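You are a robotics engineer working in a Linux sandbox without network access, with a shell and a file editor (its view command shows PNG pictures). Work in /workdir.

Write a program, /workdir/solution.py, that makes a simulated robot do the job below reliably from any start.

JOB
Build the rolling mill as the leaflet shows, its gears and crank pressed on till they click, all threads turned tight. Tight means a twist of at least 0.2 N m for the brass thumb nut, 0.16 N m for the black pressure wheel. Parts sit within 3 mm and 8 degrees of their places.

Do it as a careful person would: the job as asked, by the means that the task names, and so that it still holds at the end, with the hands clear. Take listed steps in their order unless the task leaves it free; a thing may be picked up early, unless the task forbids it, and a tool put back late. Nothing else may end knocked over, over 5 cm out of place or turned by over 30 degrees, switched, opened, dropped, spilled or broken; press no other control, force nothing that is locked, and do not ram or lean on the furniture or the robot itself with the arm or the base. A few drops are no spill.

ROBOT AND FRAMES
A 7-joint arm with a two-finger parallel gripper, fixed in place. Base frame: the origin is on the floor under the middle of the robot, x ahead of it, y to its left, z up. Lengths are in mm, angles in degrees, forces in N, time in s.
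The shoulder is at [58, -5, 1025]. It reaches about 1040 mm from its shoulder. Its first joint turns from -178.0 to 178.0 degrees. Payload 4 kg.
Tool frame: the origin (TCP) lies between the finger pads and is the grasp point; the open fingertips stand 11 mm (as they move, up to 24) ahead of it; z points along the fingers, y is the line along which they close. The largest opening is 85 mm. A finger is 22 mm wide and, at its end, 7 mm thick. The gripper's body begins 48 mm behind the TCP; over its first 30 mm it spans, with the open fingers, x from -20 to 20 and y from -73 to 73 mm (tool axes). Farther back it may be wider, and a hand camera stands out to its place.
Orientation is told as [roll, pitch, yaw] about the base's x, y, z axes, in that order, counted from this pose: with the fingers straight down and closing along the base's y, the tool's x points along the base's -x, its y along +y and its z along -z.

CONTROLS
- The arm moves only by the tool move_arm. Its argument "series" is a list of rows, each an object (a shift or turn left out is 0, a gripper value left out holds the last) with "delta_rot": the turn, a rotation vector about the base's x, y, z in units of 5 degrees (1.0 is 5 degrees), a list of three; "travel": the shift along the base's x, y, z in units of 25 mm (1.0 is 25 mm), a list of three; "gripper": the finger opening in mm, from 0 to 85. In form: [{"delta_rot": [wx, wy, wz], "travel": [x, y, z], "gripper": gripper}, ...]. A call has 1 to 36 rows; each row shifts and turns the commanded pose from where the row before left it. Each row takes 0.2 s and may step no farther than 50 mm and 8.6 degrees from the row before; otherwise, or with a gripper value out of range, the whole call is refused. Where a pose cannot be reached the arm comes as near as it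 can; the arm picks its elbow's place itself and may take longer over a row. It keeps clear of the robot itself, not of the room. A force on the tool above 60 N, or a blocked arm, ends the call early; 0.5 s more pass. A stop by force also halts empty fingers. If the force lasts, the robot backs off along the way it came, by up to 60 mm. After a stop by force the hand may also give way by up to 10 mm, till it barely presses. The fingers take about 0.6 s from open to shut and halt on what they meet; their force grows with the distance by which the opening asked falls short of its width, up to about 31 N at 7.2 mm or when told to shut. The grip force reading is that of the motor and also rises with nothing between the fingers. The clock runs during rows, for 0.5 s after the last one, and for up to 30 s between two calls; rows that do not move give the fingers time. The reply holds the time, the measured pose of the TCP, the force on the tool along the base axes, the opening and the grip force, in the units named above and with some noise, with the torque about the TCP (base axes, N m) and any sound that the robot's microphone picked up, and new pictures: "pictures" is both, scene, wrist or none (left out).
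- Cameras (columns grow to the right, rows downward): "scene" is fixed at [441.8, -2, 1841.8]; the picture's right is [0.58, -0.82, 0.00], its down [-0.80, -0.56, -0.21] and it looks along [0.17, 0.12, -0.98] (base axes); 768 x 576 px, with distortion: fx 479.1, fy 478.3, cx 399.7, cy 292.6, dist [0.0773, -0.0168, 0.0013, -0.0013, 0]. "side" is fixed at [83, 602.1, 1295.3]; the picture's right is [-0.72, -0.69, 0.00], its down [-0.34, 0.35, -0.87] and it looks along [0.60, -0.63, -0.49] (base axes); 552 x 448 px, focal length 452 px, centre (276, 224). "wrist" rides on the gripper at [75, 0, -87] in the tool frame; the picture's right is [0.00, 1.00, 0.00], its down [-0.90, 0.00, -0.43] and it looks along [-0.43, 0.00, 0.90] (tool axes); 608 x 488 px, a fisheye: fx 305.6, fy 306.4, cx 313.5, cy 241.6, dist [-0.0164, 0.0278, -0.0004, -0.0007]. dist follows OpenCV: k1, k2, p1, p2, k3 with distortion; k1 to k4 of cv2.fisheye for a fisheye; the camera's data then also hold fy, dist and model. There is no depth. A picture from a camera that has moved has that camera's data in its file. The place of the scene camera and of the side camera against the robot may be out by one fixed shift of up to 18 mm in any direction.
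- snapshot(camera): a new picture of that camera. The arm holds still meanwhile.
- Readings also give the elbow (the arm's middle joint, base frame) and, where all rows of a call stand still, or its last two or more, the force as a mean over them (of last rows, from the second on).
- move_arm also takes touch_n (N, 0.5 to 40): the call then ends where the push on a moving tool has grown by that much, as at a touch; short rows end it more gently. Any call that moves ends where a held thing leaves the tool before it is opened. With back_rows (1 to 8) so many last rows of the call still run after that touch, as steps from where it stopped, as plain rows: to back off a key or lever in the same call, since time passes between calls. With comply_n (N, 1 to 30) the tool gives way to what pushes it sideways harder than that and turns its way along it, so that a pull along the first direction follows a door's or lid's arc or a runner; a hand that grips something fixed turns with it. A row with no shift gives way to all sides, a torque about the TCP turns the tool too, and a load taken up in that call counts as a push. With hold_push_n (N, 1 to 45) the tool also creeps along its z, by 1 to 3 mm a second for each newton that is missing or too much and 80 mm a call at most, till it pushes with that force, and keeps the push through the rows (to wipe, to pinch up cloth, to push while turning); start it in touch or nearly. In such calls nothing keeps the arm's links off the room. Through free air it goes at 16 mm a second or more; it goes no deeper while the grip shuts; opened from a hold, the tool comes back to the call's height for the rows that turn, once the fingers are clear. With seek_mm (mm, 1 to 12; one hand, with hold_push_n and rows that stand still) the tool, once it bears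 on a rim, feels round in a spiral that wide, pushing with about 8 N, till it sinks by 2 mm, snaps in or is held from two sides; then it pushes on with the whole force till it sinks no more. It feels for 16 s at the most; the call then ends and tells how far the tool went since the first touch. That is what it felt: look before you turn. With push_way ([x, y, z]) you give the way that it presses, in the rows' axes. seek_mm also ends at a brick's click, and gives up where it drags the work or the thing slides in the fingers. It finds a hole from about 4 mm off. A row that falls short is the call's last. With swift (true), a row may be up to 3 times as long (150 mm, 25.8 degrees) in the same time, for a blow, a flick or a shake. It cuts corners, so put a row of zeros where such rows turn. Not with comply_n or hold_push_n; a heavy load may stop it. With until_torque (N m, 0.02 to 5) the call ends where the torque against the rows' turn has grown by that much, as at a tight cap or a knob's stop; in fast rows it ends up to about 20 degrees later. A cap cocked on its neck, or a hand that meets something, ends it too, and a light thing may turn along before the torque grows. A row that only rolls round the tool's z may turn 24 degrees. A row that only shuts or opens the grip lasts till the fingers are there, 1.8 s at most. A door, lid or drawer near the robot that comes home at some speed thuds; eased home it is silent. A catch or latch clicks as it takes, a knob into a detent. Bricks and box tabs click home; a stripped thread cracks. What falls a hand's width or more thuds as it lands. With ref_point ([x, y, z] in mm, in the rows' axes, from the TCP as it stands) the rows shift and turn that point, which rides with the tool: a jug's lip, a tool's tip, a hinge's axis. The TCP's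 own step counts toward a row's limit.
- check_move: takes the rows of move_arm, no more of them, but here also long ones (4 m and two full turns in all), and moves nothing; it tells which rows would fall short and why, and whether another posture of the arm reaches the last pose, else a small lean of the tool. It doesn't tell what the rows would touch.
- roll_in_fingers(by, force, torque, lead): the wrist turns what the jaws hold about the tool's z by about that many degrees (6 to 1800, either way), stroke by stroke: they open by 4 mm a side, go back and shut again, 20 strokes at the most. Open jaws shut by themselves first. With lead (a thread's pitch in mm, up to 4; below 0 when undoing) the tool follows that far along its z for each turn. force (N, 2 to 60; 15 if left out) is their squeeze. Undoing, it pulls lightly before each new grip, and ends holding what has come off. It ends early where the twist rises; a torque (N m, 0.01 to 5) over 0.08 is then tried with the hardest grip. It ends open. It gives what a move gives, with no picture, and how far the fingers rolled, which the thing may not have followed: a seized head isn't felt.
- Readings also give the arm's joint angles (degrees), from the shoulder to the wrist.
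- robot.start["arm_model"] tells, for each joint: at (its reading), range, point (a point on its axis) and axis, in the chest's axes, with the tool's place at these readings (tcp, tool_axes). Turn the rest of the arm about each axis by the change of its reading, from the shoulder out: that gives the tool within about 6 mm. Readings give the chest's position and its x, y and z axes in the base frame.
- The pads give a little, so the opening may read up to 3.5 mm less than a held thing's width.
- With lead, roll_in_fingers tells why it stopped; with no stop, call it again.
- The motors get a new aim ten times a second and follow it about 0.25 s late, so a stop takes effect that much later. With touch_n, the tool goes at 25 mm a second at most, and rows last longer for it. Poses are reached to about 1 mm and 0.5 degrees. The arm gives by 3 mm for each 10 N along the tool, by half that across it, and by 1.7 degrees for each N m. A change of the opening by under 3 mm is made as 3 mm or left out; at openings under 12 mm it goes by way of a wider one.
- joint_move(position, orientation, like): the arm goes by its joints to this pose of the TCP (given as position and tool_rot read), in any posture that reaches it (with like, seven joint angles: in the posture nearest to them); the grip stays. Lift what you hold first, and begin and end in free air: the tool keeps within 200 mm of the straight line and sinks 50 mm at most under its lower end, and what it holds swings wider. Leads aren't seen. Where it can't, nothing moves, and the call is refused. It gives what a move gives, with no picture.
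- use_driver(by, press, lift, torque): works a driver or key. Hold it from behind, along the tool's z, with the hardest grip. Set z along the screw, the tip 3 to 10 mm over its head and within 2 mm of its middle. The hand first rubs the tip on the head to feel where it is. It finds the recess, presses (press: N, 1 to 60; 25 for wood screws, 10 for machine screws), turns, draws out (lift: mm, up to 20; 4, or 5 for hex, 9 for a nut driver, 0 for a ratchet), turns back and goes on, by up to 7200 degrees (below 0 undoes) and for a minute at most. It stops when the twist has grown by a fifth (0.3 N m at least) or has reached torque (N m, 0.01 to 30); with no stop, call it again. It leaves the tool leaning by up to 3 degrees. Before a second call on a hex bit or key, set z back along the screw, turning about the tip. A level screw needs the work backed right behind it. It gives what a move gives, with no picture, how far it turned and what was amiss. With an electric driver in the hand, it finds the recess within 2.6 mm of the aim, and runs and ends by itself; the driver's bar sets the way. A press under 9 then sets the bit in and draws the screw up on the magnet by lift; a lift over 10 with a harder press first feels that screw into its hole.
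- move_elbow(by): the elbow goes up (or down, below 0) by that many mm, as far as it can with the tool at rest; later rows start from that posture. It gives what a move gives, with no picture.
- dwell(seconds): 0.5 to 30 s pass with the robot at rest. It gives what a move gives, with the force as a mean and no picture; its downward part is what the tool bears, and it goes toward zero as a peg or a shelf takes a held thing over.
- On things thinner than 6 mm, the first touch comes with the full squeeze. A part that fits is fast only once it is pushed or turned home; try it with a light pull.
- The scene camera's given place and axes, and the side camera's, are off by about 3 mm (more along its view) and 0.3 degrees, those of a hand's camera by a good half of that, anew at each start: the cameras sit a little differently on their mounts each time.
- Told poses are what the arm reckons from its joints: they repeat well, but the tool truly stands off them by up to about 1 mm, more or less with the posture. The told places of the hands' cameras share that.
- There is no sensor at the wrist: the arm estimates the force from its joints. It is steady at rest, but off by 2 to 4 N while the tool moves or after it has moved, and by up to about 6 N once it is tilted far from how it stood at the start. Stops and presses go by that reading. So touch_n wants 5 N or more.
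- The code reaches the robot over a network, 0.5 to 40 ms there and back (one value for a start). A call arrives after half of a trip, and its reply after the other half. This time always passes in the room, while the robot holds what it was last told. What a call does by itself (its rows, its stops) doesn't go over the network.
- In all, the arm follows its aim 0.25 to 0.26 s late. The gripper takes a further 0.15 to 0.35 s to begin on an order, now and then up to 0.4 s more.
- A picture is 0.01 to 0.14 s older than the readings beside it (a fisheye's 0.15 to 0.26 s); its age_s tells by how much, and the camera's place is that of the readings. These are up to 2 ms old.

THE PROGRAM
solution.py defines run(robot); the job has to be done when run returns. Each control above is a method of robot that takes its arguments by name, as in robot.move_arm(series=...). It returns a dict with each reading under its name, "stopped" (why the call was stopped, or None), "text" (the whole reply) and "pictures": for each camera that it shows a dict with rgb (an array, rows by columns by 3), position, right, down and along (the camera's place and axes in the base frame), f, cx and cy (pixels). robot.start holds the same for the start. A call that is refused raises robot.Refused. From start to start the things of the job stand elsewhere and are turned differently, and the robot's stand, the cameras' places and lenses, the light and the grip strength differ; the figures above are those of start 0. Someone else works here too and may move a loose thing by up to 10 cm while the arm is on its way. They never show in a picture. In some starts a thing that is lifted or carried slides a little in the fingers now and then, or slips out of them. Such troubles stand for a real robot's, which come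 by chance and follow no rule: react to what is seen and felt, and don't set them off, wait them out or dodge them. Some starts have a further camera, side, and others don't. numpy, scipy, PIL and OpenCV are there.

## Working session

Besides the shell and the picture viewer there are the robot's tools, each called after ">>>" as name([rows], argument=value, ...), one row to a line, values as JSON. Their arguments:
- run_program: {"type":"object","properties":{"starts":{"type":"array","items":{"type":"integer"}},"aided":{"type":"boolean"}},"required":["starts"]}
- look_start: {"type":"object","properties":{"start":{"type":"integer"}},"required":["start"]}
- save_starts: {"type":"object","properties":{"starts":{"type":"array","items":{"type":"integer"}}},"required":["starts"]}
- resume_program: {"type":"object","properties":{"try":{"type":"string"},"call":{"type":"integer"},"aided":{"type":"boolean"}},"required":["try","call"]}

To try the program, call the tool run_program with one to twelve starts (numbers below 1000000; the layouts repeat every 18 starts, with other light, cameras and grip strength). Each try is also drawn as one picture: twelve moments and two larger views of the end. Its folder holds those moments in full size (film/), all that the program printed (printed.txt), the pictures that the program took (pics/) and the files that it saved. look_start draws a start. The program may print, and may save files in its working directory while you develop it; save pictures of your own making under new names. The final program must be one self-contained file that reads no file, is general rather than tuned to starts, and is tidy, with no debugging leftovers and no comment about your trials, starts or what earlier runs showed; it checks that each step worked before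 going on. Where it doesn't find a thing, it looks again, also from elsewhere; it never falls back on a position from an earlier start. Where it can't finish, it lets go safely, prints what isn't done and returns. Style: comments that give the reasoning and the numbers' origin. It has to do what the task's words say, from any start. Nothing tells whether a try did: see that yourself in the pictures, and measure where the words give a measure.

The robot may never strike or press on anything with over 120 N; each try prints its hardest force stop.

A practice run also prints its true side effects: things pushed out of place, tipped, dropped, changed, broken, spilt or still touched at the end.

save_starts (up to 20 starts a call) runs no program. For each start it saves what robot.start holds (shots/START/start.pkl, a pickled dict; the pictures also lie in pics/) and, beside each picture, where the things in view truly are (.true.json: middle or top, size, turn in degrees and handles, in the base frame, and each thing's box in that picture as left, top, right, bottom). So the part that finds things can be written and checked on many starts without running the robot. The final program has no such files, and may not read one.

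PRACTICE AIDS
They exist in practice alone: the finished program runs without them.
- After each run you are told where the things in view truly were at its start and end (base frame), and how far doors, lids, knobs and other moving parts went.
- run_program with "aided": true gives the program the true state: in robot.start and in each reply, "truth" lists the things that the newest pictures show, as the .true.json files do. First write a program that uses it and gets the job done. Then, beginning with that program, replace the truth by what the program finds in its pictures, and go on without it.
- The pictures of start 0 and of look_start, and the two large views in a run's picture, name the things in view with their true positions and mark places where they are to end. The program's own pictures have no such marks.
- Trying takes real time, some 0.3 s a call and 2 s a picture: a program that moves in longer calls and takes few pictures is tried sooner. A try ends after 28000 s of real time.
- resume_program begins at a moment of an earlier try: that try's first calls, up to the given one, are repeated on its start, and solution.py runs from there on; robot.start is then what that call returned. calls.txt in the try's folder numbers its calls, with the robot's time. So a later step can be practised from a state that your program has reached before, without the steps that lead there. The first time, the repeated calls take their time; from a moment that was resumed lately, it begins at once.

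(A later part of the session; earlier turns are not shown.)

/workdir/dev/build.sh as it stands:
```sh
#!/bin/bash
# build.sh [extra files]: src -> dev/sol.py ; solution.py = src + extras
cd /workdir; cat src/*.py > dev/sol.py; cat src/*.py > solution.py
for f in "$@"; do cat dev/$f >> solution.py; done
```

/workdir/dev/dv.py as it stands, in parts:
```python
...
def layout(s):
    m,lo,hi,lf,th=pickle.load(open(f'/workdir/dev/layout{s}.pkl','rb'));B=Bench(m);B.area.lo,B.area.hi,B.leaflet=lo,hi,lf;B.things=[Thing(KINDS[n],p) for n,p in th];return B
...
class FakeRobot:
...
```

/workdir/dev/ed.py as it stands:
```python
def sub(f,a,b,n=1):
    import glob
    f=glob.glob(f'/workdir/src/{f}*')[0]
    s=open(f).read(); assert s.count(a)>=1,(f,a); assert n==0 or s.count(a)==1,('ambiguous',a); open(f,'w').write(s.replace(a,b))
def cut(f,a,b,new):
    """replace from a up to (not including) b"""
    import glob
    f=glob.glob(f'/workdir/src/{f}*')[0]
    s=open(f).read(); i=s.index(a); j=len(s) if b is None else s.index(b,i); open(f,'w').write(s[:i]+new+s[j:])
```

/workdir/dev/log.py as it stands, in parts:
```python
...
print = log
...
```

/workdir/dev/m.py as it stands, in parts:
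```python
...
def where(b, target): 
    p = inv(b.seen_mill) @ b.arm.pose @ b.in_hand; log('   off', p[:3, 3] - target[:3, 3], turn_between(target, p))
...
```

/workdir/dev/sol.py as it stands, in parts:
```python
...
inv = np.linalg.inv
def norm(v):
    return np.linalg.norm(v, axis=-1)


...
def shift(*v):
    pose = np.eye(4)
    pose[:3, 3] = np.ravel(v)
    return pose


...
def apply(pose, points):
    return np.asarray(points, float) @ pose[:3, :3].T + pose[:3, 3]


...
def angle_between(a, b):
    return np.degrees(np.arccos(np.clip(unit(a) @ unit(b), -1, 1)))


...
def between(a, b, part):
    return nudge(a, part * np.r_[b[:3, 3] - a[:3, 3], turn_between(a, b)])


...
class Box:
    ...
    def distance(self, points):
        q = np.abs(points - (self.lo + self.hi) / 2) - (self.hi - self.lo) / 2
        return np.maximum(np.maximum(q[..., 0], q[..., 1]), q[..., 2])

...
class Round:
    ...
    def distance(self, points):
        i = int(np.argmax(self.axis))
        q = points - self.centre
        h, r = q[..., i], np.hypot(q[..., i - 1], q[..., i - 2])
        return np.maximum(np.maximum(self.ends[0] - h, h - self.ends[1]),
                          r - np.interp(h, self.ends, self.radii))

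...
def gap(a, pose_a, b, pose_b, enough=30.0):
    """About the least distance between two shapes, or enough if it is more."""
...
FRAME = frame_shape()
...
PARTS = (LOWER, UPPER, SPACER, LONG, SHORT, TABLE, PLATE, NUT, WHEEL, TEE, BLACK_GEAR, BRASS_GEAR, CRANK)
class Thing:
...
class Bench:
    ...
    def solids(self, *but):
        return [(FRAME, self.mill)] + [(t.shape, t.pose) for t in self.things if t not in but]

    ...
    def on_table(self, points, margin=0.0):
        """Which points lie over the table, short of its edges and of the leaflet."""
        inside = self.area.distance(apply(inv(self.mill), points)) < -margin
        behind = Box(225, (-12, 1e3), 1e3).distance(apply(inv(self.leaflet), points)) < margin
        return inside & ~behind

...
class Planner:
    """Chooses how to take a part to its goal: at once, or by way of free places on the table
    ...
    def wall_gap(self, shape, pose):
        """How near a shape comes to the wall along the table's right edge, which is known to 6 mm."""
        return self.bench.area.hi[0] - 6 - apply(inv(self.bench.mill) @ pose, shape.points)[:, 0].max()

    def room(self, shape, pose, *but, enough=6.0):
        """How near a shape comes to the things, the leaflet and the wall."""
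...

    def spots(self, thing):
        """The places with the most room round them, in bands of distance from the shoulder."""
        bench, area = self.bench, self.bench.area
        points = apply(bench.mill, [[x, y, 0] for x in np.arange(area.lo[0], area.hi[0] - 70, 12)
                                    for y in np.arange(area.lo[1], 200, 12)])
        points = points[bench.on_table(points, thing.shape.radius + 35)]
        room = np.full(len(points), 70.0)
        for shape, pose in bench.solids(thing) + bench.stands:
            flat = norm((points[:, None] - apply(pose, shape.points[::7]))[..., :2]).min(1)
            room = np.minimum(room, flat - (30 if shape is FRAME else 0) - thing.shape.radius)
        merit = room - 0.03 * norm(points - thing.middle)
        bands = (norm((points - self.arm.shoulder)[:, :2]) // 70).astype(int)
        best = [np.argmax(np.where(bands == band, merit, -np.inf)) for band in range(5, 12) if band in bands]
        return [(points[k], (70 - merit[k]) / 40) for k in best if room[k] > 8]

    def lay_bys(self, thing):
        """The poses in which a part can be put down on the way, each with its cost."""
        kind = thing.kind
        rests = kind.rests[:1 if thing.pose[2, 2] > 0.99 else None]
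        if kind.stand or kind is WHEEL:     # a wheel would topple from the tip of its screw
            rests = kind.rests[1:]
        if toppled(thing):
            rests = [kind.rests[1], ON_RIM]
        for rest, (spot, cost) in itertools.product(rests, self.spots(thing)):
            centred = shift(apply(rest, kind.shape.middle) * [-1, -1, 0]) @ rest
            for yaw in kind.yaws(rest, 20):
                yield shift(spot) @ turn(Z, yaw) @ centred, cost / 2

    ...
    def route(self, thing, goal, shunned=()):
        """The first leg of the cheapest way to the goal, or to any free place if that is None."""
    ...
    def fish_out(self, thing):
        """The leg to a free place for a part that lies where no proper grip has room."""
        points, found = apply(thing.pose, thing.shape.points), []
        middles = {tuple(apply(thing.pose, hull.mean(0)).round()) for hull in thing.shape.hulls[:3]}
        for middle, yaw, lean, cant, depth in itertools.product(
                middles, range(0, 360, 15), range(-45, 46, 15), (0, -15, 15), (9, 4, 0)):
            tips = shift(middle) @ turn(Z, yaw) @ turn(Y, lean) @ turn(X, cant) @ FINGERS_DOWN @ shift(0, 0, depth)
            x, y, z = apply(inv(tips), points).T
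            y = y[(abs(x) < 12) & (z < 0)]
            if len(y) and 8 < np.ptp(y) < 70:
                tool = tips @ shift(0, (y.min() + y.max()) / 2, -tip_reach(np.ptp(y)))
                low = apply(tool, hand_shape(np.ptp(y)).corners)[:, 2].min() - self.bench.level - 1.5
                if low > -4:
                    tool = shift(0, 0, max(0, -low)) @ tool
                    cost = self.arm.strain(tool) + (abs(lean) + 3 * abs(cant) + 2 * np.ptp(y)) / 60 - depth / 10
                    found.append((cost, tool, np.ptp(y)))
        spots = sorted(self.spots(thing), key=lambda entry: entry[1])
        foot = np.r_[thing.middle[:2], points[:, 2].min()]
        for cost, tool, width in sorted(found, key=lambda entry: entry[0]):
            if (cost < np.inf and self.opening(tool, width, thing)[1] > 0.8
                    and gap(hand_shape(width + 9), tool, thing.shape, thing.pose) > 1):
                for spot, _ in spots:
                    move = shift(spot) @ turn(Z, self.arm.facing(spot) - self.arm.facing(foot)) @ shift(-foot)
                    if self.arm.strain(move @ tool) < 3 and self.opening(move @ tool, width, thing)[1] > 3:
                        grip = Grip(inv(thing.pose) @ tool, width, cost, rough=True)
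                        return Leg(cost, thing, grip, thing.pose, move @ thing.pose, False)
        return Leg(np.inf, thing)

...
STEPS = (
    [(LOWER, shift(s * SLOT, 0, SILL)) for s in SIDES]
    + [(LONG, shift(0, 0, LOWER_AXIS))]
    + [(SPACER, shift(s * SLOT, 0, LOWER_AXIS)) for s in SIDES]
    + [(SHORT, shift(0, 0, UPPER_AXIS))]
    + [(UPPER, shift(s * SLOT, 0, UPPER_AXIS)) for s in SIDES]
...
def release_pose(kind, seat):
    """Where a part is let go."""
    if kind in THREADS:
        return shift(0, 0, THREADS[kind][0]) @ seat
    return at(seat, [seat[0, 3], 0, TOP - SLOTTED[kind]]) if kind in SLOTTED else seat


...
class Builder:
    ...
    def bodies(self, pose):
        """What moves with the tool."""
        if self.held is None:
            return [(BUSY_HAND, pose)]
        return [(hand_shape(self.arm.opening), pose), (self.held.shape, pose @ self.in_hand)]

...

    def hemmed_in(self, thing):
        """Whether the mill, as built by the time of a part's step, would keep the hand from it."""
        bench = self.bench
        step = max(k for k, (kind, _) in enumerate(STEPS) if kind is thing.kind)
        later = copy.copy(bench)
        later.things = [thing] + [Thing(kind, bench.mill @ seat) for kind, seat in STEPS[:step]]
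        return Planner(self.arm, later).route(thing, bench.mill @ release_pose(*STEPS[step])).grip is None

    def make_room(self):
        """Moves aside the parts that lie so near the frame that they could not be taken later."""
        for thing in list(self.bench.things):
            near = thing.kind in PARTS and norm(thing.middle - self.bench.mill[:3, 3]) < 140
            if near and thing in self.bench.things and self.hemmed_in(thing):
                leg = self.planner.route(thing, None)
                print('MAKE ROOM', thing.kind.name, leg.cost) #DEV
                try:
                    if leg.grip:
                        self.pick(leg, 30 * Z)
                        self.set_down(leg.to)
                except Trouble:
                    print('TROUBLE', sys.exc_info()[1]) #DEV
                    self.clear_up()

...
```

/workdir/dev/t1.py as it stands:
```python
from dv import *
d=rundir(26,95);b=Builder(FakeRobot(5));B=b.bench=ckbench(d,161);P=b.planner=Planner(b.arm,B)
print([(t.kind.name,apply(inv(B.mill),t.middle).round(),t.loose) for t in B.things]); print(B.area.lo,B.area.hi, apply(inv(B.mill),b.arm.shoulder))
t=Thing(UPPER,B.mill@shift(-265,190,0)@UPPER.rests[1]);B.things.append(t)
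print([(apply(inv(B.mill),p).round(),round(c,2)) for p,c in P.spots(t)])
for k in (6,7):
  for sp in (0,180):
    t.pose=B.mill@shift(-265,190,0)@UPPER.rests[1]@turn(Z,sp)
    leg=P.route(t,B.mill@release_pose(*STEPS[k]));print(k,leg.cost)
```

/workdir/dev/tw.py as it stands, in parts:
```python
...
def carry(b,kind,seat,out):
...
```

View /workdir/pics/a.png

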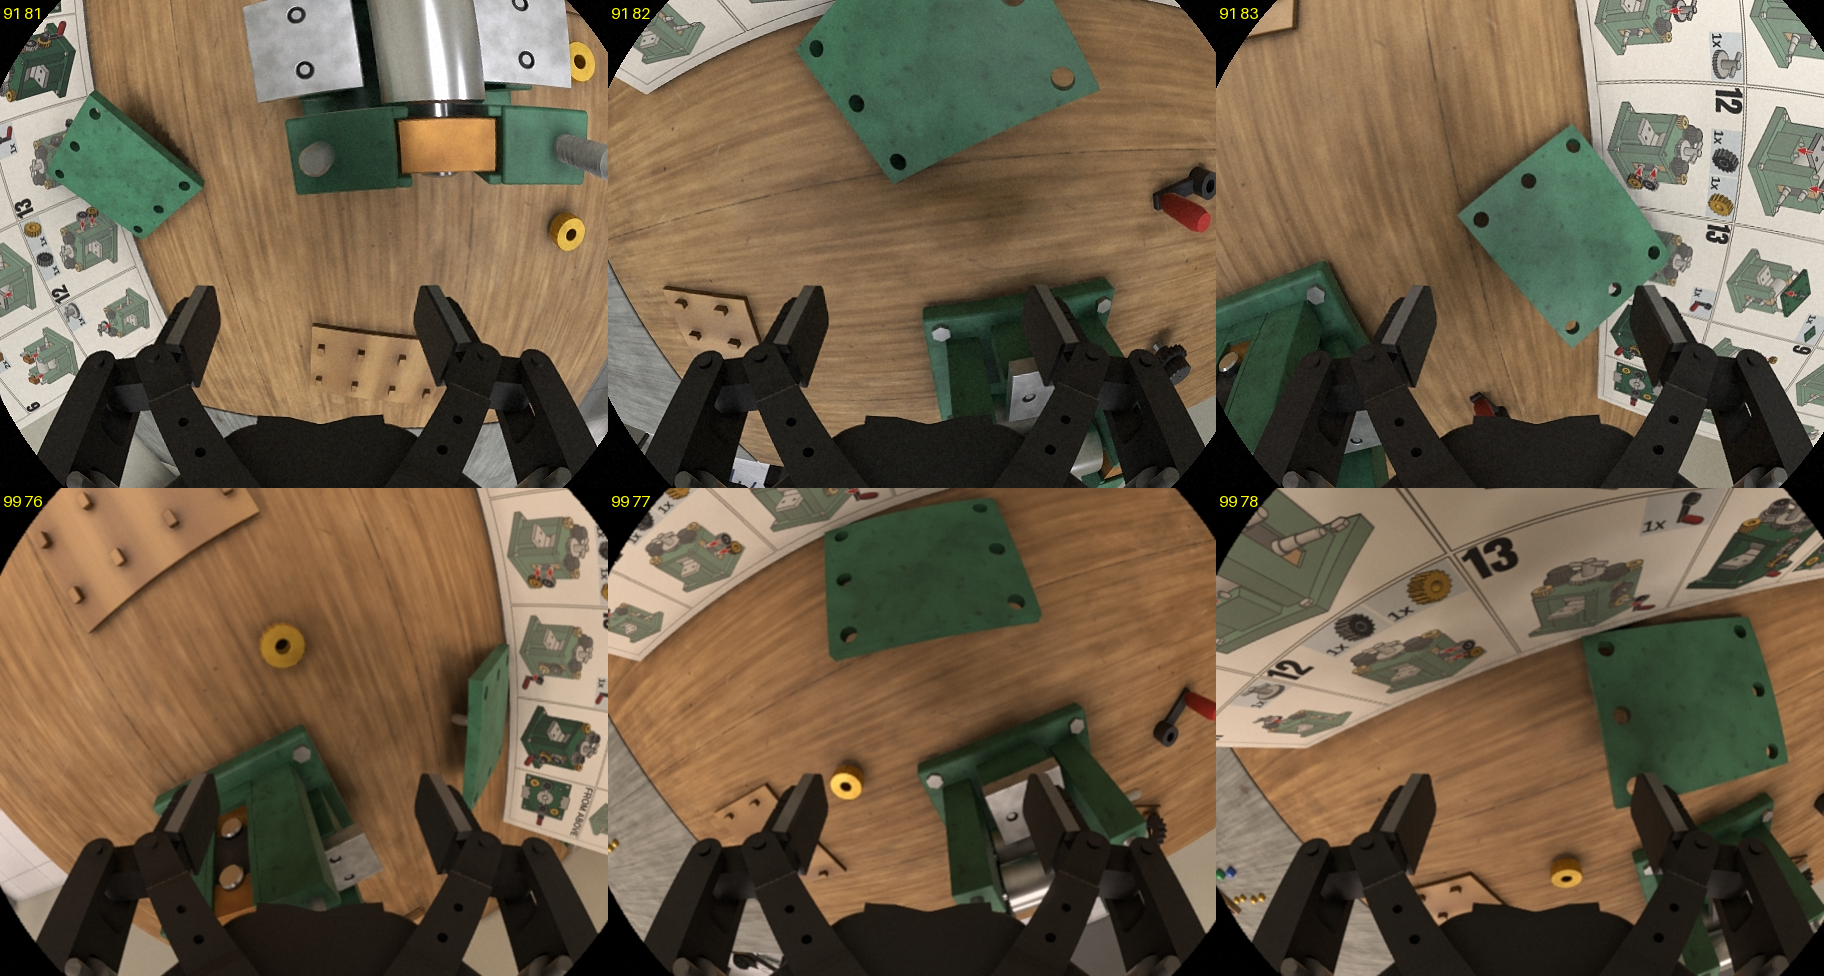

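```bash
cd /workdir; cat src/00_head.py src/10_geom.py src/20_shapes.py src/30_view.py; cat dev/ed.py
```

```text
"""Builds the rolling mill of the leaflet."""
import collections
import copy
import functools
import itertools
import re

import cv2
import numpy as np
from scipy import ndimage
from scipy.spatial import KDTree
from scipy.spatial.transform import Rotation

# ---------------------------------------------------------------- geometry
# A pose is a 4 x 4 matrix; lengths are in mm and angles in degrees.

X, Y, Z = np.eye(3)
inv = np.linalg.inv


def norm(v):
    return np.linalg.norm(v, axis=-1)


def unit(v):
    v = np.asarray(v, float)
    return v / (np.linalg.norm(v, axis=-1, keepdims=True) + 1e-12)


def best(options):
    """Of pairs of a score and something else, the one with the highest score."""
    return max(options, key=lambda option: option[0], default=(0, None))


def wrap(angle, period=360.0):
    return (angle + period / 2) % period - period / 2


def shift(*v):
    pose = np.eye(4)
    pose[:3, 3] = np.ravel(v)
    return pose


def turn(axis, angle=1.0):
    pose = np.eye(4)
    pose[:3, :3] = cv2.Rodrigues(np.radians(angle) * np.asarray(axis, float))[0]
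    return pose


def apply(pose, points):
    return np.asarray(points, float) @ pose[:3, :3].T + pose[:3, 3]


def at(pose, point):
    """The same orientation at another place."""
    pose = pose.copy()
    pose[:3, 3] = point
    return pose


def turn_between(a, b):
    """The rotation vector (base axes) that takes pose a's axes to pose b's."""
    return Rotation.from_matrix(b[:3, :3] @ a[:3, :3].T).as_rotvec(degrees=True)


def heading(v):
    return np.degrees(np.arctan2(v[1], v[0]))


def angle_between(a, b):
    return np.degrees(np.arccos(np.clip(unit(a) @ unit(b), -1, 1)))


def nudge(pose, x):
    """The pose shifted by x[:3] and turned about its origin by x[3:], in the outer axes."""
    return at(turn(x[3:6]) @ pose, pose[:3, 3] + x[:3])


def between(a, b, part):
    return nudge(a, part * np.r_[b[:3, 3] - a[:3, 3], turn_between(a, b)])


def spaced(lo, hi, step):
    count = max(1, int(round(abs(hi - lo) / step)))
    return lo + (hi - lo) * (np.arange(count) + 0.5) / count


class Box:
    """An axis-parallel box given by its three ranges; a number h stands for (-h, h)."""

    def __init__(self, *ranges):
        self.lo, self.hi = np.array([sorted(r) if np.ndim(r) else (-r, r) for r in ranges], float).T

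    def distance(self, points):
        q = np.abs(points - (self.lo + self.hi) / 2) - (self.hi - self.lo) / 2
        return np.maximum(np.maximum(q[..., 0], q[..., 1]), q[..., 2])

    def edges(self, step):
        """Rows of a point on an edge and the edge's direction there."""
        rows = []
        for i, j, k in ((0, 1, 2), (1, 2, 0), (2, 0, 1)):
            along = spaced(self.lo[i], self.hi[i], step)
            for a, b in itertools.product((self.lo, self.hi), repeat=2):
                row = np.zeros((len(along), 6))
                row[:, i], row[:, j], row[:, k], row[:, 3 + i] = along, a[j], b[k], 1
                rows.append(row)
        return rows

    def outline(self, eye, step):
        return []


class Round:
    """A cylinder or cone about a line through centre, along a coordinate axis from lo to hi."""

    def __init__(self, axis, lo, hi, radius, end_radius=None, centre=(0, 0, 0)):
        self.axis, self.centre, self.ends = axis, np.array(centre, float), (lo, hi)
        self.radii = (radius, radius if end_radius is None else end_radius)

    def distance(self, points):
        i = int(np.argmax(self.axis))
        q = points - self.centre
        h, r = q[..., i], np.hypot(q[..., i - 1], q[..., i - 2])
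        return np.maximum(np.maximum(self.ends[0] - h, h - self.ends[1]),
                          r - np.interp(h, self.ends, self.radii))

    def edges(self, step):
        rows = []
        a, b = np.roll(self.axis, 1), np.roll(self.axis, 2)
        for h, r in zip(self.ends, self.radii):
            t = spaced(0, 2 * np.pi, min(step / r, 0.5))[:, None]
            out = np.cos(t) * a + np.sin(t) * b
            rows.append(np.hstack([self.centre + h * self.axis + r * out, np.cross(self.axis, out)]))
        return rows

    def line(self, out, step):
        """The straight line on the mantle that lies in the direction out."""
        h = spaced(*self.ends, step)[:, None]
        way = unit(np.diff(self.ends) * self.axis + np.diff(self.radii) * out)
        points = self.centre + h * self.axis + np.interp(h, self.ends, self.radii) * out
        return np.hstack([points, np.broadcast_to(way, points.shape)])

    def outline(self, eye, step):
        q = eye - self.centre
        q = q - (q @ self.axis) * self.axis
        c = min(1.0, np.mean(self.radii) / (norm(q) + 1e-9))
        side = np.sqrt(1 - c * c) * np.cross(self.axis, unit(q))
        return [self.line(c * unit(q) + s * side, step) for s in (-1, 1)]


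class Shape:
    """A thing's form: the union of solids less the cuts."""

    def __init__(self, solids, cuts=(), step=1.5):
        self.solids, self.cuts, self.step = list(solids), list(cuts), step
        rows = [e for piece in self.solids + self.cuts for e in piece.edges(step)]
        rows += [cut.line(s * np.roll(cut.axis, 1), step)
                 for cut in self.cuts if isinstance(cut, Round) for s in (-1, 1)]
        rows = np.vstack(rows)
        # A true edge has neither none, half nor all of a small ring round it in the material.
        a = unit(np.cross(rows[:, 3:], np.eye(3)[np.argmin(np.abs(rows[:, 3:]), 1)]))
        b = np.cross(rows[:, 3:], a)
        filled = sum(self.distance(rows[:, :3] + 0.2 * (np.cos(t) * a + np.sin(t) * b)) < 0
                     for t in spaced(0, 2 * np.pi, np.pi / 4))
        self.edges = rows[filled % 4 != 0]
        self.points = self.edges[:, :3]
        self.hulls = [np.vstack(solid.edges(step))[:, :3] for solid in self.solids]
        self.lo, self.hi = self.points.min(0), self.points.max(0)
        self.middle = (self.lo + self.hi) / 2
        self.radius = norm(self.points - self.middle).max()

    def distance(self, points):
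        """Below 0 inside; outside, never more than the true distance."""
        d = np.minimum.reduce([solid.distance(points) for solid in self.solids])
        return np.maximum.reduce([d] + [-cut.distance(points) + 0.01 for cut in self.cuts])

    def core(self):
        """Points well inside the material."""
        points = np.array(list(itertools.product(*[spaced(a, b, 2.5) for a, b in zip(self.lo, self.hi)])))
        depths = -self.distance(points)
        points = points[depths > min(2, 0.7 * depths.max())]
        return np.random.default_rng(0).permutation(points)[:300]

    def hides(self, points, eye):
        """Which of the points the shape hides from the eye (all in its own axes)."""
        way = unit(eye - points)
        end = np.minimum(norm(eye - points) - 25, norm(points - self.middle) + self.radius)
        gone = np.full(len(points), 0.8)
        hidden = np.zeros(len(points), bool)
        live = np.arange(len(points))
        while len(live):
            d = self.distance(points[live] + gone[live, None] * way[live])
            hidden[live] = d < -0.1
            gone[live] += np.maximum(d, 0.7 + 0.1 * gone[live])
            live = live[~hidden[live] & (gone[live] < end[live])]
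        return hidden

    def seen_edges(self, eye):
        rows = np.vstack([self.edges] + [e for s in self.solids for e in s.outline(eye, self.step)])
        rows = rows[self.distance(rows[:, :3]) > -0.1]
        return rows[~self.hides(rows[:, :3], eye)]


def gap(a, pose_a, b, pose_b, enough=30.0):
    """About the least distance between two shapes, or enough if it is more."""
    least = enough
    for one, other, change in ((a, b, inv(pose_b) @ pose_a), (b, a, inv(pose_a) @ pose_b)):
        points = apply(change, one.points)
        points = points[((points > other.lo - enough) & (points < other.hi + enough)).all(1)]
        if len(points):
            least = min(least, other.distance(points).min())
    return least


# ---------------------------------------------------------------- the hand

def tip_reach(opening):
    """How far the fingertips stand ahead of the TCP: they swing on links 57.5 mm long."""
    return np.sqrt(57.5 ** 2 - (opening / 2 - 5.7) ** 2) - 33


def pads(opening):
    tip = tip_reach(opening)
    return [Box(11, (s * opening / 2, s * (opening / 2 + 7)), (tip - 37.5, tip)) for s in (-1, 1)]


HANDS = {}


def hand_shape(opening, margin=0.0):
    """The gripper, wrist and camera in tool axes, from the data sheet and side views."""
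    key = round(opening), margin
    if key not in HANDS:
        half, tip = key[0] / 2, tip_reach(key[0])
        boxes = pads(key[0])
        for s in (-1, 1):
            boxes += [Box(8, (s * half, s * (half + 12)), (tip - 38, tip - 4)),
                      Box(13.5, (s * (half + 1), s * (half + 18)), (tip - 45, tip - 31)),
                      Box(19.5, (s * (half + 1), s * (half + 32)), (tip - 58, tip - 38)),
                      Box(19.5, (0, s * (half / 2 + 52)), (-72, min(tip - 58, -47)))]
        boxes += [Box(20, 73, (-95, -62)), Box(31, 42, (-100, -66)),
                  Box((62, 100), 15, (-118, -82)), Box((-62, -30), 20, (-125, -85)),
                  Box((30, 85), 46, (-172, -140))]
        for box in boxes:
            box.lo, box.hi = box.lo - margin, box.hi + margin
        HANDS[key] = Shape(boxes + [Round(Z, -350, -92, 40)], step=5)
        HANDS[key].corners = np.array([corner for box in boxes
                                       for corner in itertools.product(*zip(box.lo, box.hi))])
    return HANDS[key]


# The hand with all the space that its fingers pass through as they open or shut.
BUSY_HAND = Shape(hand_shape(85).solids + [Box(11, 50, (-48, tip_reach(40))), Box(11, 28, (-48, tip_reach(11)))], step=5)


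# ---------------------------------------------------------------- pictures

class View:
    """One picture with its camera. For the hand's camera also the tool's pose and opening."""

    def __init__(self, picture, tool=None, opening=None):
        self.rgb = np.ascontiguousarray(picture["rgb"])
        self.f = np.array([picture["f"], picture.get("fy", picture["f"])])
        self.centre = np.array([picture["cx"], picture["cy"]])
        self.dist = np.array(picture.get("dist", np.zeros(5)), float)
        self.fisheye = picture.get("model") == "fisheye"
        self.told = shift(picture["position"])
        axes = np.array([picture["right"], picture["down"], picture["along"]]).T
        self.told[:3, :3] = Rotation.from_matrix(axes).as_matrix()
        self.pose, self.tool, self.opening = self.told, tool, opening
        # The root evens out light and shade, so that edges count alike in both.
        soft = cv2.GaussianBlur(self.rgb.astype(np.float32), (0, 0), 0.7)
        self.image = np.sqrt((soft + 6) / np.percentile(soft, 70)).astype(np.float32)

    @property
    def eye(self):
        return self.pose[:3, 3]

    def edge_maps(self):
        """For eight directions, how clearly an edge runs across each within a pixel (0 to 1)."""
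        gx, gy = (cv2.Sobel(self.image, cv2.CV_32F, *order) / 8 for order in ((1, 0), (0, 1)))
        slope = np.array([norm(gx * np.cos(t) + gy * np.sin(t)) for t in np.arange(8) * np.pi / 8])
        clear = np.clip((slope - np.roll(slope, 4, 0) - 0.012) / 0.04, 0, 1).astype(np.float32)
        return np.array([cv2.GaussianBlur(cv2.dilate(m, np.ones((3, 3))), (0, 0), 0.7) for m in clear])

    def lens(self, q):
        """The pixels of points given in the camera's axes (OpenCV's two lens models)."""
        x, y, z, k = q[..., 0], q[..., 1], q[..., 2], self.dist
        if self.fisheye:
            r = np.hypot(x, y) + 1e-9
            t = np.arctan2(r, z)
            t2 = t * t
            gain = t * (1 + t2 * (k[0] + t2 * (k[1] + t2 * (k[2] + t2 * k[3])))) / r
            u, v = x * gain, y * gain
        else:
            x, y = x / np.maximum(z, 1), y / np.maximum(z, 1)
            r2 = np.minimum(x * x + y * y, 1.5)
            gain = 1 + r2 * (k[0] + r2 * (k[1] + r2 * k[4]))
            u = x * gain + 2 * k[2] * x * y + k[3] * (r2 + 2 * x * x)
            v = y * gain + 2 * k[3] * x * y + k[2] * (r2 + 2 * y * y)
        return np.stack([u, v], -1) * self.f + self.centre

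    def project(self, points):
        return self.lens(apply(inv(self.pose), points))

    def rays(self, pixels):
        matrix = np.array([[self.f[0], 0, self.centre[0]], [0, self.f[1], self.centre[1]], [0, 0, 1]])
        undo = cv2.fisheye.undistortPoints if self.fisheye else cv2.undistortPoints
        flat = undo(np.array(pixels, float).reshape(-1, 1, 2), matrix, self.dist)[:, 0]
        rays = unit(np.c_[flat, np.ones(len(flat))] @ self.pose[:3, :3].T)
        return rays.reshape(np.shape(pixels)[:-1] + (3,))

    def on_level(self, pixels, z):
        rays = self.rays(pixels)
        return self.eye + rays * (z - self.eye[2]) / rays[..., 2:]

    def within(self, pixels, border=4):
        size = np.array(self.rgb.shape[1::-1])
        inside = ((pixels > border) & (pixels < size - 1 - border)).all(-1)
        # The fisheye's corners are black.
        return inside & (norm((pixels - self.centre) / self.f) < 1.1) if self.fisheye else inside

    def cover(self, shape, pose):
        """The mask of the pixels that a shape covers, its cuts included."""
        mask = np.zeros(self.rgb.shape[:2], np.uint8)
        for hull in shape.hulls:
            q = apply(inv(self.pose) @ pose, hull)
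            q = q[q[:, 2] > 20]
            if len(q) > 2:
                corners = cv2.convexHull(np.round(self.lens(q) * 8).astype(np.int32))
                cv2.fillConvexPoly(mask, corners, 1, shift=3)
        return mask > 0

    def open_pixels(self):
        """The mask of the pixels that show the room rather than the hand or the lens's rim."""
        mask = self.within(np.indices(self.rgb.shape[:2])[::-1].transpose(1, 2, 0))
        return mask if self.tool is None else mask & ~self.cover(hand_shape(self.opening, 1.0), self.tool)

    def marked(self, mask, points):
        """A mask's values where the points appear."""
        pixels = np.clip(np.round(self.project(points)).astype(int), 0, np.array(mask.shape[::-1]) - 1)
        return mask[pixels[..., 1], pixels[..., 0]]


def grow(mask, by):
    return cv2.dilate(mask.astype(np.uint8), np.ones((2 * by + 1, 2 * by + 1))) > 0


def sample(image, pixels):
    """The image's values at pixels of any array shape."""
    flat = np.asarray(pixels, np.float32).reshape(-1, 2)
    # OpenCV takes maps of under 32768 a side.
    grid = np.resize(flat, (len(flat) // 1024 + 1, 1024, 2))
    values = cv2.remap(image, grid, None, cv2.INTER_LINEAR, borderMode=cv2.BORDER_REPLICATE)
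    return values.reshape((-1,) + image.shape[2:])[:len(flat)].reshape(pixels.shape[:-1] + image.shape[2:])


def visible_edges(view, shape, pose, others=()):
    """The edge rows (own axes) of a shape that neither it, the hand nor the others hide."""
    return in_sight(view, shape, pose, shape.seen_edges(apply(inv(pose), view.eye)), others)


def in_sight(view, shape, pose, rows, others):
    """Those of a shape's points that are in the picture and behind neither the hand nor the others."""
    rows = rows[view.within(view.project(apply(pose, rows[:, :3])))]
    if view.tool is not None and not view.marked(view.open_pixels, apply(pose, rows[:, :3])).all():
        others = [(hand_shape(view.opening, 1.0), view.tool), *others]
    middle = apply(pose, shape.middle)
    for other, place in others:
        aside = norm(np.cross(apply(place, other.middle) - middle, unit(view.eye - middle)))
        if aside < shape.radius + other.radius:
            back = inv(place)
            rows = rows[~other.hides(apply(back @ pose, rows[:, :3]), apply(back, view.eye))]
    return rows


def edge_pixels(view, rows, local):
    """Pixels and pixel normals of edge rows, given the shape's pose in the camera's axes."""
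    pixels = view.lens(apply(local, rows[:, :3]))
    way = unit(view.lens(apply(local, rows[:, :3] + 0.2 * rows[:, 3:])) - pixels)
    return pixels, way[:, ::-1] * [1, -1]


def nearest_edges(view, pixels, normals, reach):
    """How far along each normal the picture's edge lies (px), and how clear it is (0 to 1)."""
    steps = np.arange(-reach - 1.5, reach + 1.6, 0.5)
    line = pixels[:, None] + steps[:, None] * normals[:, None]
    side = (normals[:, ::-1] * [1, -1])[:, None]
    left, mid, right = (sample(view.image, line + s * side) for s in (-1, 0, 1))
    profile = (left + mid + right) / 3
    # An edge that crosses the line aslant belongs to something else.
    slope = norm(profile[:, 2:] - profile[:, :-2])
    clear = slope - 0.5 * norm(left - right)[:, 1:-1]
    a, b, c = slope[:, :-2], slope[:, 1:-1], slope[:, 2:]
    # Wood grain and sensor noise stay under a slope of 0.015; a part's edges have 0.03 and more.
    strength = np.clip(clear[:, 1:-1] - 0.012, 0, None) * ((b >= a) & (b > c))
    best = np.argmax(np.sqrt(strength) * np.exp(-(steps[2:-2] / reach) ** 2), 1)
    pick = np.arange(len(best)), best
    offset = steps[2:-2][best] + 0.25 * (a - c)[pick] / np.minimum((a - 2 * b + c)[pick], -1e-6)
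    return np.clip(offset, -reach - 1, reach + 1), np.minimum(strength[pick] / 0.03, 1)


def fit_edges(terms, spread, reaches=(4, 3, 2, 1.5, 1.5), start=None):
    """The parameters that lay model edges on the pictures' edges, and the share that then match.

    Each term is (view, edge rows, function from the parameters to the pose in the camera's axes).
    spread tells how far each parameter is expected to be from 0; one with 0 stays fixed.
    """
    spread = np.asarray(spread, float)
    free = np.flatnonzero(spread)
    x = np.zeros(len(spread)) if start is None else np.array(start, float)
    terms = [term for term in terms if len(term[1]) >= 8]
    if not terms:
        return x, 0.0
    for reach in reaches:
        slopes, misses, weights = [], [], []
        for view, rows, local in terms:
            pixels, normals = edge_pixels(view, rows, local(x))
            miss, weight = nearest_edges(view, pixels, normals, reach)
            moved = [view.lens(apply(local(x + 0.01 * e), rows[:, :3])) for e in np.eye(len(x))[free]]
            slopes.append(((np.reshape(moved, (-1,) + pixels.shape) - pixels) * normals).sum(2).T / 0.01)
            misses.append(miss)
            weights.append(weight)
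        slope, miss, weight = np.vstack(slopes), np.hstack(misses), np.hstack(weights)
        step, prior = np.zeros(len(free)), 1 / spread[free] ** 2
        for _ in range(5):
            w = weight / (1 + ((miss - slope @ step) / (0.35 * reach)) ** 2)
            step = np.linalg.solve(slope.T @ (w[:, None] * slope) + np.diag(prior),
                                   slope.T @ (w * miss) - prior * x[free])
        x[free] += step
    return x, float(np.mean(weight * (np.abs(miss - slope @ step) < 1)))


def fit_pose(views, shape, pose, spread, others=(), reaches=(4, 3, 2, 1.5, 1.5)):
    """A shape's pose refined in the views (spread as for nudge), and the share of matched edges."""
    terms = [(view, visible_edges(view, shape, pose, others),
              lambda x, back=inv(view.pose): back @ nudge(pose, x)) for view in views]
    x, score = fit_edges(terms, spread, reaches)
    return nudge(pose, x), score


def search(view, shape, poses, reach, mask=None):
    """Each pose slid level by up to reach mm to where its edges in the mask match best, best first."""
    found = []
    for pose in poses:
        rows = shape.seen_edges(apply(inv(pose), view.eye))
        rows = rows[view.marked(view.open_pixels if mask is None else mask, apply(pose, rows[:, :3]))]
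        if len(rows) < 25:
            continue
        pixels, normals = edge_pixels(view, rows[::len(rows) // 200 + 1], inv(view.pose) @ pose)
        middle = apply(pose, shape.middle)
        most = int(reach * view.f[0] / norm(middle - view.eye)) + 1
        steps = np.arange(-most, most + 1, most // 14 + 1)
        way = np.round(np.arctan2(normals[:, 1], normals[:, 0]) * 8 / np.pi).astype(int) % 8
        column, row = np.round(pixels).astype(int).T[..., None, None]
        _, height, width = view.edge_maps.shape
        match = view.edge_maps[way[:, None, None], np.clip(row + steps[:, None], 0, height - 1),
                               np.clip(column + steps, 0, width - 1)].mean(0)
        best = steps[list(np.unravel_index(match.argmax(), match.shape))][::-1]
        found.append((match.max(), shift(view.on_level(view.project(middle) + best, middle[2]) - middle) @ pose))
    return [pose for _, pose in sorted(found, key=lambda entry: -entry[0])]
def sub(f,a,b,n=1):
    import glob
    f=glob.glob(f'/workdir/src/{f}*')[0]
    s=open(f).read(); assert s.count(a)>=1,(f,a); assert n==0 or s.count(a)==1,('ambiguous',a); open(f,'w').write(s.replace(a,b))
def cut(f,a,b,new):
    """replace from a up to (not including) b"""
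    import glob
    f=glob.glob(f'/workdir/src/{f}*')[0]
    s=open(f).read(); i=s.index(a); j=len(s) if b is None else s.index(b,i); open(f,'w').write(s[:i]+new+s[j:])
```

```bash
cd /workdir/dev; export OMP_NUM_THREADS=1 OPENBLAS_NUM_THREADS=1; python3 - <<'E'
from ed import *
sub('60','''        merit = room - 0.03 * norm(points - thing.middle)
''','''        # A part that slips from the fingers can bounce for 100 mm and more, so the table's edges are shunned.
        brink = np.maximum(0, 160 + area.distance(apply(inv(bench.mill), points)))
        merit = room - 0.03 * norm(points - thing.middle) - 0.5 * brink
''')
sub('60','''        best = [np.argmax(np.where(bands == band, merit, -np.inf)) for band in range(5, 12) if band in bands]
        return [(points[k], (70 - merit[k]) / 40) for k in best if room[k] > 8]
''','''        bands[room < 8] = 0
        chosen = [np.argmax(np.where(bands == band, merit, -np.inf)) for band in range(5, 12) if band in bands]
        return [(points[k], (70 - merit[k]) / 40) for k in chosen]
''')
sub('60','''        spots = sorted(self.spots(thing), key=lambda entry: entry[1])
''','''        # At 600 mm from the shoulder the fingers can lean to all sides, as the next grip may need.
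        spots = sorted(self.spots(thing), key=lambda s: s[1] + abs(norm((s[0] - self.arm.shoulder)[:2]) - 600) / 60)
''')
sub('20','from the data sheet and side views','from the given sizes and side views')
E
./build.sh log.py ck.py; python3 t1.py; (timeout 560 python3 tw.py "range(0,9)" > o1.txt &  timeout 560 python3 tw.py "range(9,18)" > o2.txt; wait); cat o1.txt o2.txt
```

```text
[('thumb nut', array([191., -60.,   8.]), True), ('steel table', array([164., 129.,   5.]), True), ('thumb nut', array([ 91., -75.,   8.]), True), ('top plate', array([329., 137.,  18.]), True), ('steel table', array([ -47., -130.,    5.]), True), ('centre gear', array([ 255., -125.,   19.]), True), ('lower bearing', array([-42.,   0.,  44.]), False), ('crank', array([ 414., -172.,   22.]), True), ('spacer', array([-42.,  -0.,  71.]), False), ('pressure wheel', array([ 147., -208.,   22.]), True), ('upper bearing', array([-42.,   0.,  99.]), False), ('long roller', array([16., -0., 54.]), False), ('spacer', array([42., -0., 71.]), False), ('short roller', array([ 7., -0., 89.]), False), ('brass gear', array([  61., -149.,   22.]), True), ('black gear', array([ 111., -144.,   22.]), True), ('pressure wheel', array([358., -86.,  15.]), True), ('wooden block', array([306.,  20.,   8.]), True), ('lower bearing', array([42.,  0., 44.]), False)]
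[ -362.  -230. -1000.] [ 502.  562. 1000.] [-249.86 -587.52  285.12]
[(array([-254., -170.,    0.]), np.float64(1.52)), (array([-266., -134.,    0.]), np.float64(1.04)), (array([-158.,  -98.,    0.]), np.float64(1.32)), (array([-134.,   22.,    0.]), np.float64(1.69)), (array([142., -14.,   0.]), np.float64(1.39)), (array([166.,  22.,   0.]), np.float64(0.8)), (array([-266.,  190.,    0.]), np.float64(0.81))]
6 inf
6 inf
7 inf
7 inf
0 [steel table 12.8 via  0.1s] [centre gear 16.8 via  0.1s] [crank 15.1 via cl=0 slack=10 bmax=91 bmin=74 roll=74 span=690 hr=20 at0/36 0.2s] [crank 10.0   0.1s]
1 [upper bearing 11.0 via  0.1s] [steel table 10.7 via  0.1s] [crank 11.8 via  0.1s]
2 [centre gear 11.7   0.2s] [crank 12.4 via  0.1s]
3 [steel table 13.6 via  0.2s] [crank 13.6 via  0.1s]
4 [crank 10.5   0.1s]
5 ROOM pressure wheel 7.6 [steel table 12.9 via  0.1s] [top plate 17.8 via  0.1s] [crank 14.7 via  0.1s] [crank 9.0   0.1s]
6 [crank 9.3   0.1s]
7 [crank 13.2 via  0.1s] [crank 9.0   0.1s]
8 [steel table 13.0 via  0.1s] [crank 12.0 via  0.1s]
9 [spacer 11.9 via  0.1s] [steel table 9.1   0.3s] [pressure wheel 18.5 via  0.1s] [centre gear 15.4 via  0.1s] [crank 14.0 via  0.1s] [crank 9.8   0.1s]
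10 [crank 9.7   0.2s]
11 [steel table 13.4 via  0.1s] [centre gear 13.7 via  0.1s] [crank 14.4 via  0.1s] [crank 9.4   0.1s]
12 [spacer 11.8 via  0.1s] [crank 9.5   0.2s]
13 [steel table 10.7 via  0.1s]
14 
15 [crank 11.4 via  0.1s]
16 [pressure wheel 12.5 via  0.1s]
17 [steel table 11.7 via  0.1s] [pressure wheel 9.5   0.2s] [crank 14.6 via  0.1s] [crank 9.0   0.1s]
```

```bash
cd /workdir/dev; export OMP_NUM_THREADS=1 OPENBLAS_NUM_THREADS=1; cat > t2.py <<'E'
import tw
from tw import *
_a=tw.audit
def audit(b,way):
    r=_a(b,way)
    if r:
        A=b.arm;B=b.bench
        for p in [A.aim,between(A.aim,way[0],.33),between(A.aim,way[0],.66)]+way[:3]:
            print(apply(inv(B.mill),p[:3,3]),angle_between(-Z,p[:3,2]),[(round(b.planner.wall_gap(s,pl),1),[(t.kind.name,round(gap(s,pl,t.shape,t.pose),1)) for t in B.things if t is not b.held and gap(s,pl,t.shape,t.pose)<15]) for s,pl in b.bodies(p)])
    return r
tw.audit=audit
s=0
b=Builder(FakeRobot(s));B=b.bench=layout(s);A=b.arm;P=b.planner=Planner(A,B);out=[]
B.stands=[(t.kind.stand,t.pose) for t in B.things if t.kind.stand]
for kind,seat in STEPS: carry(b,kind,seat,out)
E
python3 t2.py; timeout 500 python3 tf.py upper,crank 5
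```

```text
[129.64  -7.72  72.46] 0.00011459665254114654 [(np.float64(264.0), [('pressure wheel', np.float64(9.7))]), (np.float64(354.6), [('brass gear', np.float64(14.5)), ('long roller', np.float64(5.0))])]
[129.64  -7.72 100.51] 0.00011459665254114654 [(np.float64(264.0), []), (np.float64(354.6), [('brass gear', np.float64(14.5)), ('long roller', np.float64(0.5)), ('black gear', np.float64(14.5)), ('short roller', np.float64(13.1))])]
[129.64  -7.72 128.56] 0.00011459665254114654 [(np.float64(264.0), []), (np.float64(354.6), [('black gear', np.float64(14.5)), ('short roller', np.float64(13.1))])]
[129.64  -7.72 157.46] 0.00011459665254114654 [(np.float64(264.0), []), (np.float64(354.6), [('black gear', np.float64(14.5))])]
[161.99  -3.64 157.46] 1.0000000065653363 [(np.float64(230.6), []), (np.float64(321.2), [])]
[149.4   35.36  98.62] 2.0000000032818894 [(np.float64(243.8), []), (np.float64(333.1), [])]
upper bearing 1
    12 [-114.  -25.] [19.0 via  0.1s] [13.2 via  0.1s]
    5 [-118.  -27.] [19.6 via  0.1s] [13.6 via  0.1s]
    15 [-109. -105.] [17.7 via  0.1s] [13.2 via  0.1s]
    6 [  57. -156.] [17.4 via  0.1s] [12.6 via  0.1s]
    9 [-132. -166.] [14.5 via  0.1s]
upper bearing 2
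    6 [-118. -151.] [12.7 via  0.1s]
    9 [-103.  -89.] [14.4 via  0.1s] [9.1   0.2s]
    1 [ -37. -117.] [-0.2 Rvia  0.1s] [14.5 via  0.1s]
    0 [-91.  35.] [-0.2 Rvia  0.1s] [13.1 via  0.1s]
    7 [-81. -65.] [15.0 via  0.1s] [9.1   0.2s]
upper bearing 3
    0 [-189.  -28.] [20.2 via  0.1s] [9.8   0.2s]
    7 [-131.  -87.] [20.6 via  0.1s] [11.2   0.2s]
    12 [-57. -91.] [22.1 via  0.1s] [13.0 via  0.1s]
    5 [-87. -39.] [18.2 via  0.1s]
    15 [ -10. -148.] [23.6 via  0.1s] [13.2 via  0.1s]
crank 1
    12 [ 118. -115.] [16.1 via  0.1s]
    5 [ 280. -155.] [23.6 via  0.1s] [19.8 via  0.1s] [10.0   0.1s]
    15 [ 144. -168.] [15.2 via  0.1s]
    6 [250. -25.] [15.2 via  0.1s]
    9 [216.  49.] [17.4 via  0.1s] [9.1   0.1s]
crank 2
    6 [114. -72.] [22.0 via  0.1s] [15.2 via  0.1s]
    9 [131. -27.] [23.6 via  0.1s] [18.4 via  0.1s] [10.1   0.1s]
    1 [103. 121.] [16.7 via  0.1s]
    0 [121. -16.] [26.5 via  0.3s] [20.0 via  0.1s] [10.0   0.1s]
    7 [157. -83.] [18.3 via  0.1s] [9.1   0.1s]
crank 3
    0 [127.   3.] [33.5 via  0.1s] [28.9 via  0.1s] [20.0 via  0.1s] [9.3   0.1s]
    7 [232. -63.] [30.4 via  0.1s] [25.5 via  0.1s] [17.3 via  0.1s]
    12 [ 21. -99.] [25.4 via  0.2s] [16.7 via  0.1s]
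    5 [ 340. -172.] [32.6 via  0.1s] [26.7 via  0.2s] [17.5 via  0.2s] [9.0   0.1s]
    15 [ 160. -164.] [27.2 via  0.3s] [15.4 via  0.2s]
```

```bash
cd /workdir/dev; export OMP_NUM_THREADS=1 OPENBLAS_NUM_THREADS=1; python3 - <<'E'
from ed import *
cut('60','    def spots(self, thing):','    def lay_bys','''    def spots(self, thing):
        """The best free place in each band of distance from the shoulder, with its cost."""
        bench, area = self.bench, self.bench.area
        points = apply(bench.mill, [[x, y, 0] for x in np.arange(area.lo[0], area.hi[0] - 70, 12)
                                    for y in np.arange(area.lo[1], 200, 12)])
        points = points[bench.on_table(points, thing.shape.radius + 35)]
        room = np.full(len(points), np.inf)
        for shape, pose in bench.solids(thing) + bench.stands:
            flat = norm((points[:, None] - apply(pose, shape.points[::7]))[..., :2]).min(1)
            room = np.minimum(room, flat - (30 if shape is FRAME else 0) - thing.shape.radius)
        # The open fingers need 30 mm round a part. One that slips from them can bounce for over
        # 100 mm, so places near the table's edges cost more.
        inland = -area.distance(apply(inv(bench.mill), points))
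        cost = (np.interp(room, (8, 30, 70), (2.5, 0.7, 0), left=np.inf) + np.interp(inland, (50, 160), (1.2, 0))
                + norm(points - thing.middle) / 1300)
        bands = norm((points - self.arm.shoulder)[:, :2]) // 70
        costs = [np.where(bands == band, cost, np.inf) for band in range(5, 12)]
        return [(points[cost.argmin()], cost.min()) for cost in costs if cost.min() < np.inf]

''')
E
./build.sh log.py ck.py; python3 t1.py | sed -n 3p; (timeout 560 python3 tw.py "range(0,9)" > o1.txt &  timeout 560 python3 tw.py "range(9,18)" > o2.txt; wait); cat o1.txt o2.txt | grep -o "[[<][^[<]*cl=[^]>]*\|NONE.*\|LOOP.*"
```

```text
[(array([-254., -170.,    0.]), np.float64(1.37)), (array([-170., -122.,    0.]), np.float64(0.93)), (array([-158.,  -98.,    0.]), np.float64(1.06)), (array([-302.,  -14.,    0.]), np.float64(1.88)), (array([142., -14.,   0.]), np.float64(1.23)), (array([166.,  22.,   0.]), np.float64(0.67)), (array([-266.,  190.,    0.]), np.float64(0.71))]
[crank 14.9 via cl=0 slack=10 bmax=91 bmin=74 roll=74 span=690 hr=20 at0/36 0.2s
```

```bash
cd /workdir/dev; export OMP_NUM_THREADS=1 OPENBLAS_NUM_THREADS=1; (timeout 570 python3 tf.py lower,spacer,thumb,centre 8 > o1.txt & timeout 570 python3 tf.py pressure,black,crank,long 8 > o2.txt; wait); wc -l o1.txt o2.txt; cat o1.txt o2.txt | grep "cl=\|NONE\|LOOP\|^[a-z]\|Rvia"
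```

```text
 108 o1.txt
  81 o2.txt
 189 total
lower bearing 1
    1 [-37. -84.] [0.9 Rvia  0.1s] [13.7 via  0.1s]
    0 [-28. -84.] [0.7 Rvia  0.1s] [19.4 via  0.1s] [13.0 via  0.1s]
lower bearing 2
    15 [-188.   15.] [-0.2 Rvia  0.1s] [17.3 via  0.1s] [12.7 via  0.1s]
lower bearing 3
    12 [-51. -77.] [0.4 Rvia  0.1s] [21.4 via  0.1s] [12.0   0.2s]
spacer 1
    12 [  6. -70.] [1.0 Rvia  0.1s] [18.2 via  0.1s] [13.7 via  0.1s]
    0 [-95. -61.] [0.3 Rvia  0.1s] [17.4 via  0.1s] [12.8 via  0.1s]
spacer 2
thumb nut 1
thumb nut 2
    12 [-55.  82.] <near cl=2 slack=14 bmax=106 bmin=91 roll=18 span=685 hr=27 at15/18>
thumb nut 3
    1 [-11. -86.] <near cl=-5 slack=315 bmax=41 bmin=31 roll=62 span=379 hr=21 at61/63> [20.7 via cl=2 slack=8 bmax=107 bmin=28 roll=123 span=381 hr=20 at0/60 0.1s]
centre gear 1
centre gear 2
centre gear 3
    0 [367. 114.] [2.1 Rvia  0.1s] [15.7 via  0.1s]
centre gear 4
long roller 1
    0 [-163.   -0.] NONE long roller
pressure wheel 1
pressure wheel 2
pressure wheel 3
black gear 1
    1 [ 84. -18.] <near cl=2 slack=41 bmax=105 bmin=59 roll=97 span=589 hr=18 at76/78> [11.9   0.2s]
black gear 2
    15 [101.  32.] [-0.2 Rvia  0.1s]
crank 1
crank 2
    7 [ -36. -120.] [25.1 via cl=0 slack=30 bmax=102 bmin=59 roll=68 span=510 hr=20 at0/24 0.1s] [17.9 via  0.2s] [9.1   0.1s]
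crank 3
    15 [ 34. -74.] [2.0 Rvia cl=0 slack=193 bmax=52 bmin=35 roll=136 span=394 hr=20 at0/30 0.1s] [28.0 via  0.1s] [23.5 via  0.1s] [15.3 via  0.1s]
```

```bash
cd /workdir/dev; export OMP_NUM_THREADS=1 OPENBLAS_NUM_THREADS=1; python3 - <<'E'
from ed import *
cut('70','    def hemmed_in(self, thing):','    def make_room','''    def hemmed_in(self, thing):
        """Whether the mill, as built by the time of a part's step, would overhang it or keep the hand from it."""
        bench = self.bench
        step = max(k for k, (kind, _) in enumerate(STEPS) if kind is thing.kind)
        later = Planner(self.arm, copy.copy(bench))
        later.bench.things = [thing] + [Thing(kind, bench.mill @ seat) for kind, seat in STEPS[:step]]
        return (min(later.room(thing.shape, shift(0, 0, z) @ thing.pose, thing) for z in range(20, 100, 10)) < 4
                or later.route(thing, bench.mill @ release_pose(*STEPS[step])).grip is None)

''')
E
./build.sh log.py ck.py; (timeout 560 python3 tw.py "range(0,9)" > o1.txt &  timeout 560 python3 tw.py "range(9,18)" > o2.txt; wait); cat o1.txt o2.txt; cp -r ../src ../src_027
```

```text
0 ROOM crank 4.6 [steel table 12.8 via  0.1s] [centre gear 16.6 via  0.1s] [crank 14.5 via  0.1s] [crank 10.0   0.1s]
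1 [upper bearing 11.0 via  0.1s] [steel table 10.6 via  0.1s] [crank 11.8 via  0.1s]
2 [centre gear 11.7   0.2s] [crank 12.4 via  0.1s]
3 [steel table 13.5 via  0.2s] [crank 13.6 via  0.1s]
4 [crank 10.5   0.1s]
5 ROOM spacer 6.7 ROOM pressure wheel 7.6 [steel table 13.0 via  0.1s] [top plate 18.2 via  0.1s] [crank 14.7 via  0.1s] [crank 9.0   0.1s]
6 [crank 9.3   0.1s]
7 [crank 13.2 via  0.1s] [crank 9.0   0.1s]
8 [steel table 13.0 via  0.1s] [crank 11.9 via  0.1s]
9 ROOM spacer 6.6 [steel table 9.1   0.2s] [pressure wheel 18.5 via  0.1s] [centre gear 15.4 via  0.1s] [crank 14.0 via  0.1s] [crank 9.8   0.1s]
10 [crank 9.7   0.1s]
11 [steel table 13.1 via  0.1s] [centre gear 13.9 via  0.1s] [crank 14.4 via  0.1s] [crank 9.4   0.1s]
12 [spacer 11.7 via  0.1s] [crank 9.5   0.1s]
13 [steel table 10.7 via  0.1s]
14 ROOM spacer 6.2
15 [crank 11.4 via  0.1s]
16 [pressure wheel 12.5 via  0.1s]
17 [steel table 11.7 via  0.1s] [pressure wheel 9.5   0.2s] [crank 14.5 via  0.1s] [crank 9.0   0.1s]
```

```bash
cd /workdir/dev; export OMP_NUM_THREADS=1 OPENBLAS_NUM_THREADS=1; cat > t3.py <<'E'
from dv import *
for s in (0,5,9,14):
    b=Builder(FakeRobot(s));B=b.bench=layout(s);A=b.arm;P=b.planner=Planner(A,B)
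    B.stands=[(t.kind.stand,t.pose) for t in B.things if t.kind.stand]
    for t in B.things:
        if t.kind in PARTS and norm(t.middle-B.mill[:3,3])<140 and b.hemmed_in(t):
            step = max(k for k, (kind, _) in enumerate(STEPS) if kind is t.kind)
            S=[('frame',FRAME,B.mill)]+[(k.name,k.shape,B.mill@p) for k,p in STEPS[:step]]
            print(s,t.kind.name,apply(inv(B.mill),t.middle),min((gap(t.shape,shift(0,0,z)@t.pose,sh,p),n,z) for n,sh,p in S for z in range(20,100,10)))
E
python3 t3.py
```

```text
0 crank [109.27  -4.87  22.  ] (np.float64(-2.4840502439500867), 'long roller', 40)
5 spacer [-83.1  -32.96  17.5 ] (np.float64(3.8000000000000007), 'frame', 20)
5 pressure wheel [42.13 83.38 22.2 ] (np.float64(5.820477689069385), 'steel table', 30)
9 spacer [-76.97 -36.08  17.5 ] (np.float64(3.8000000000000007), 'frame', 20)
14 spacer [-83.83 -19.44  17.5 ] (np.float64(3.8000000000000007), 'frame', 20)
```

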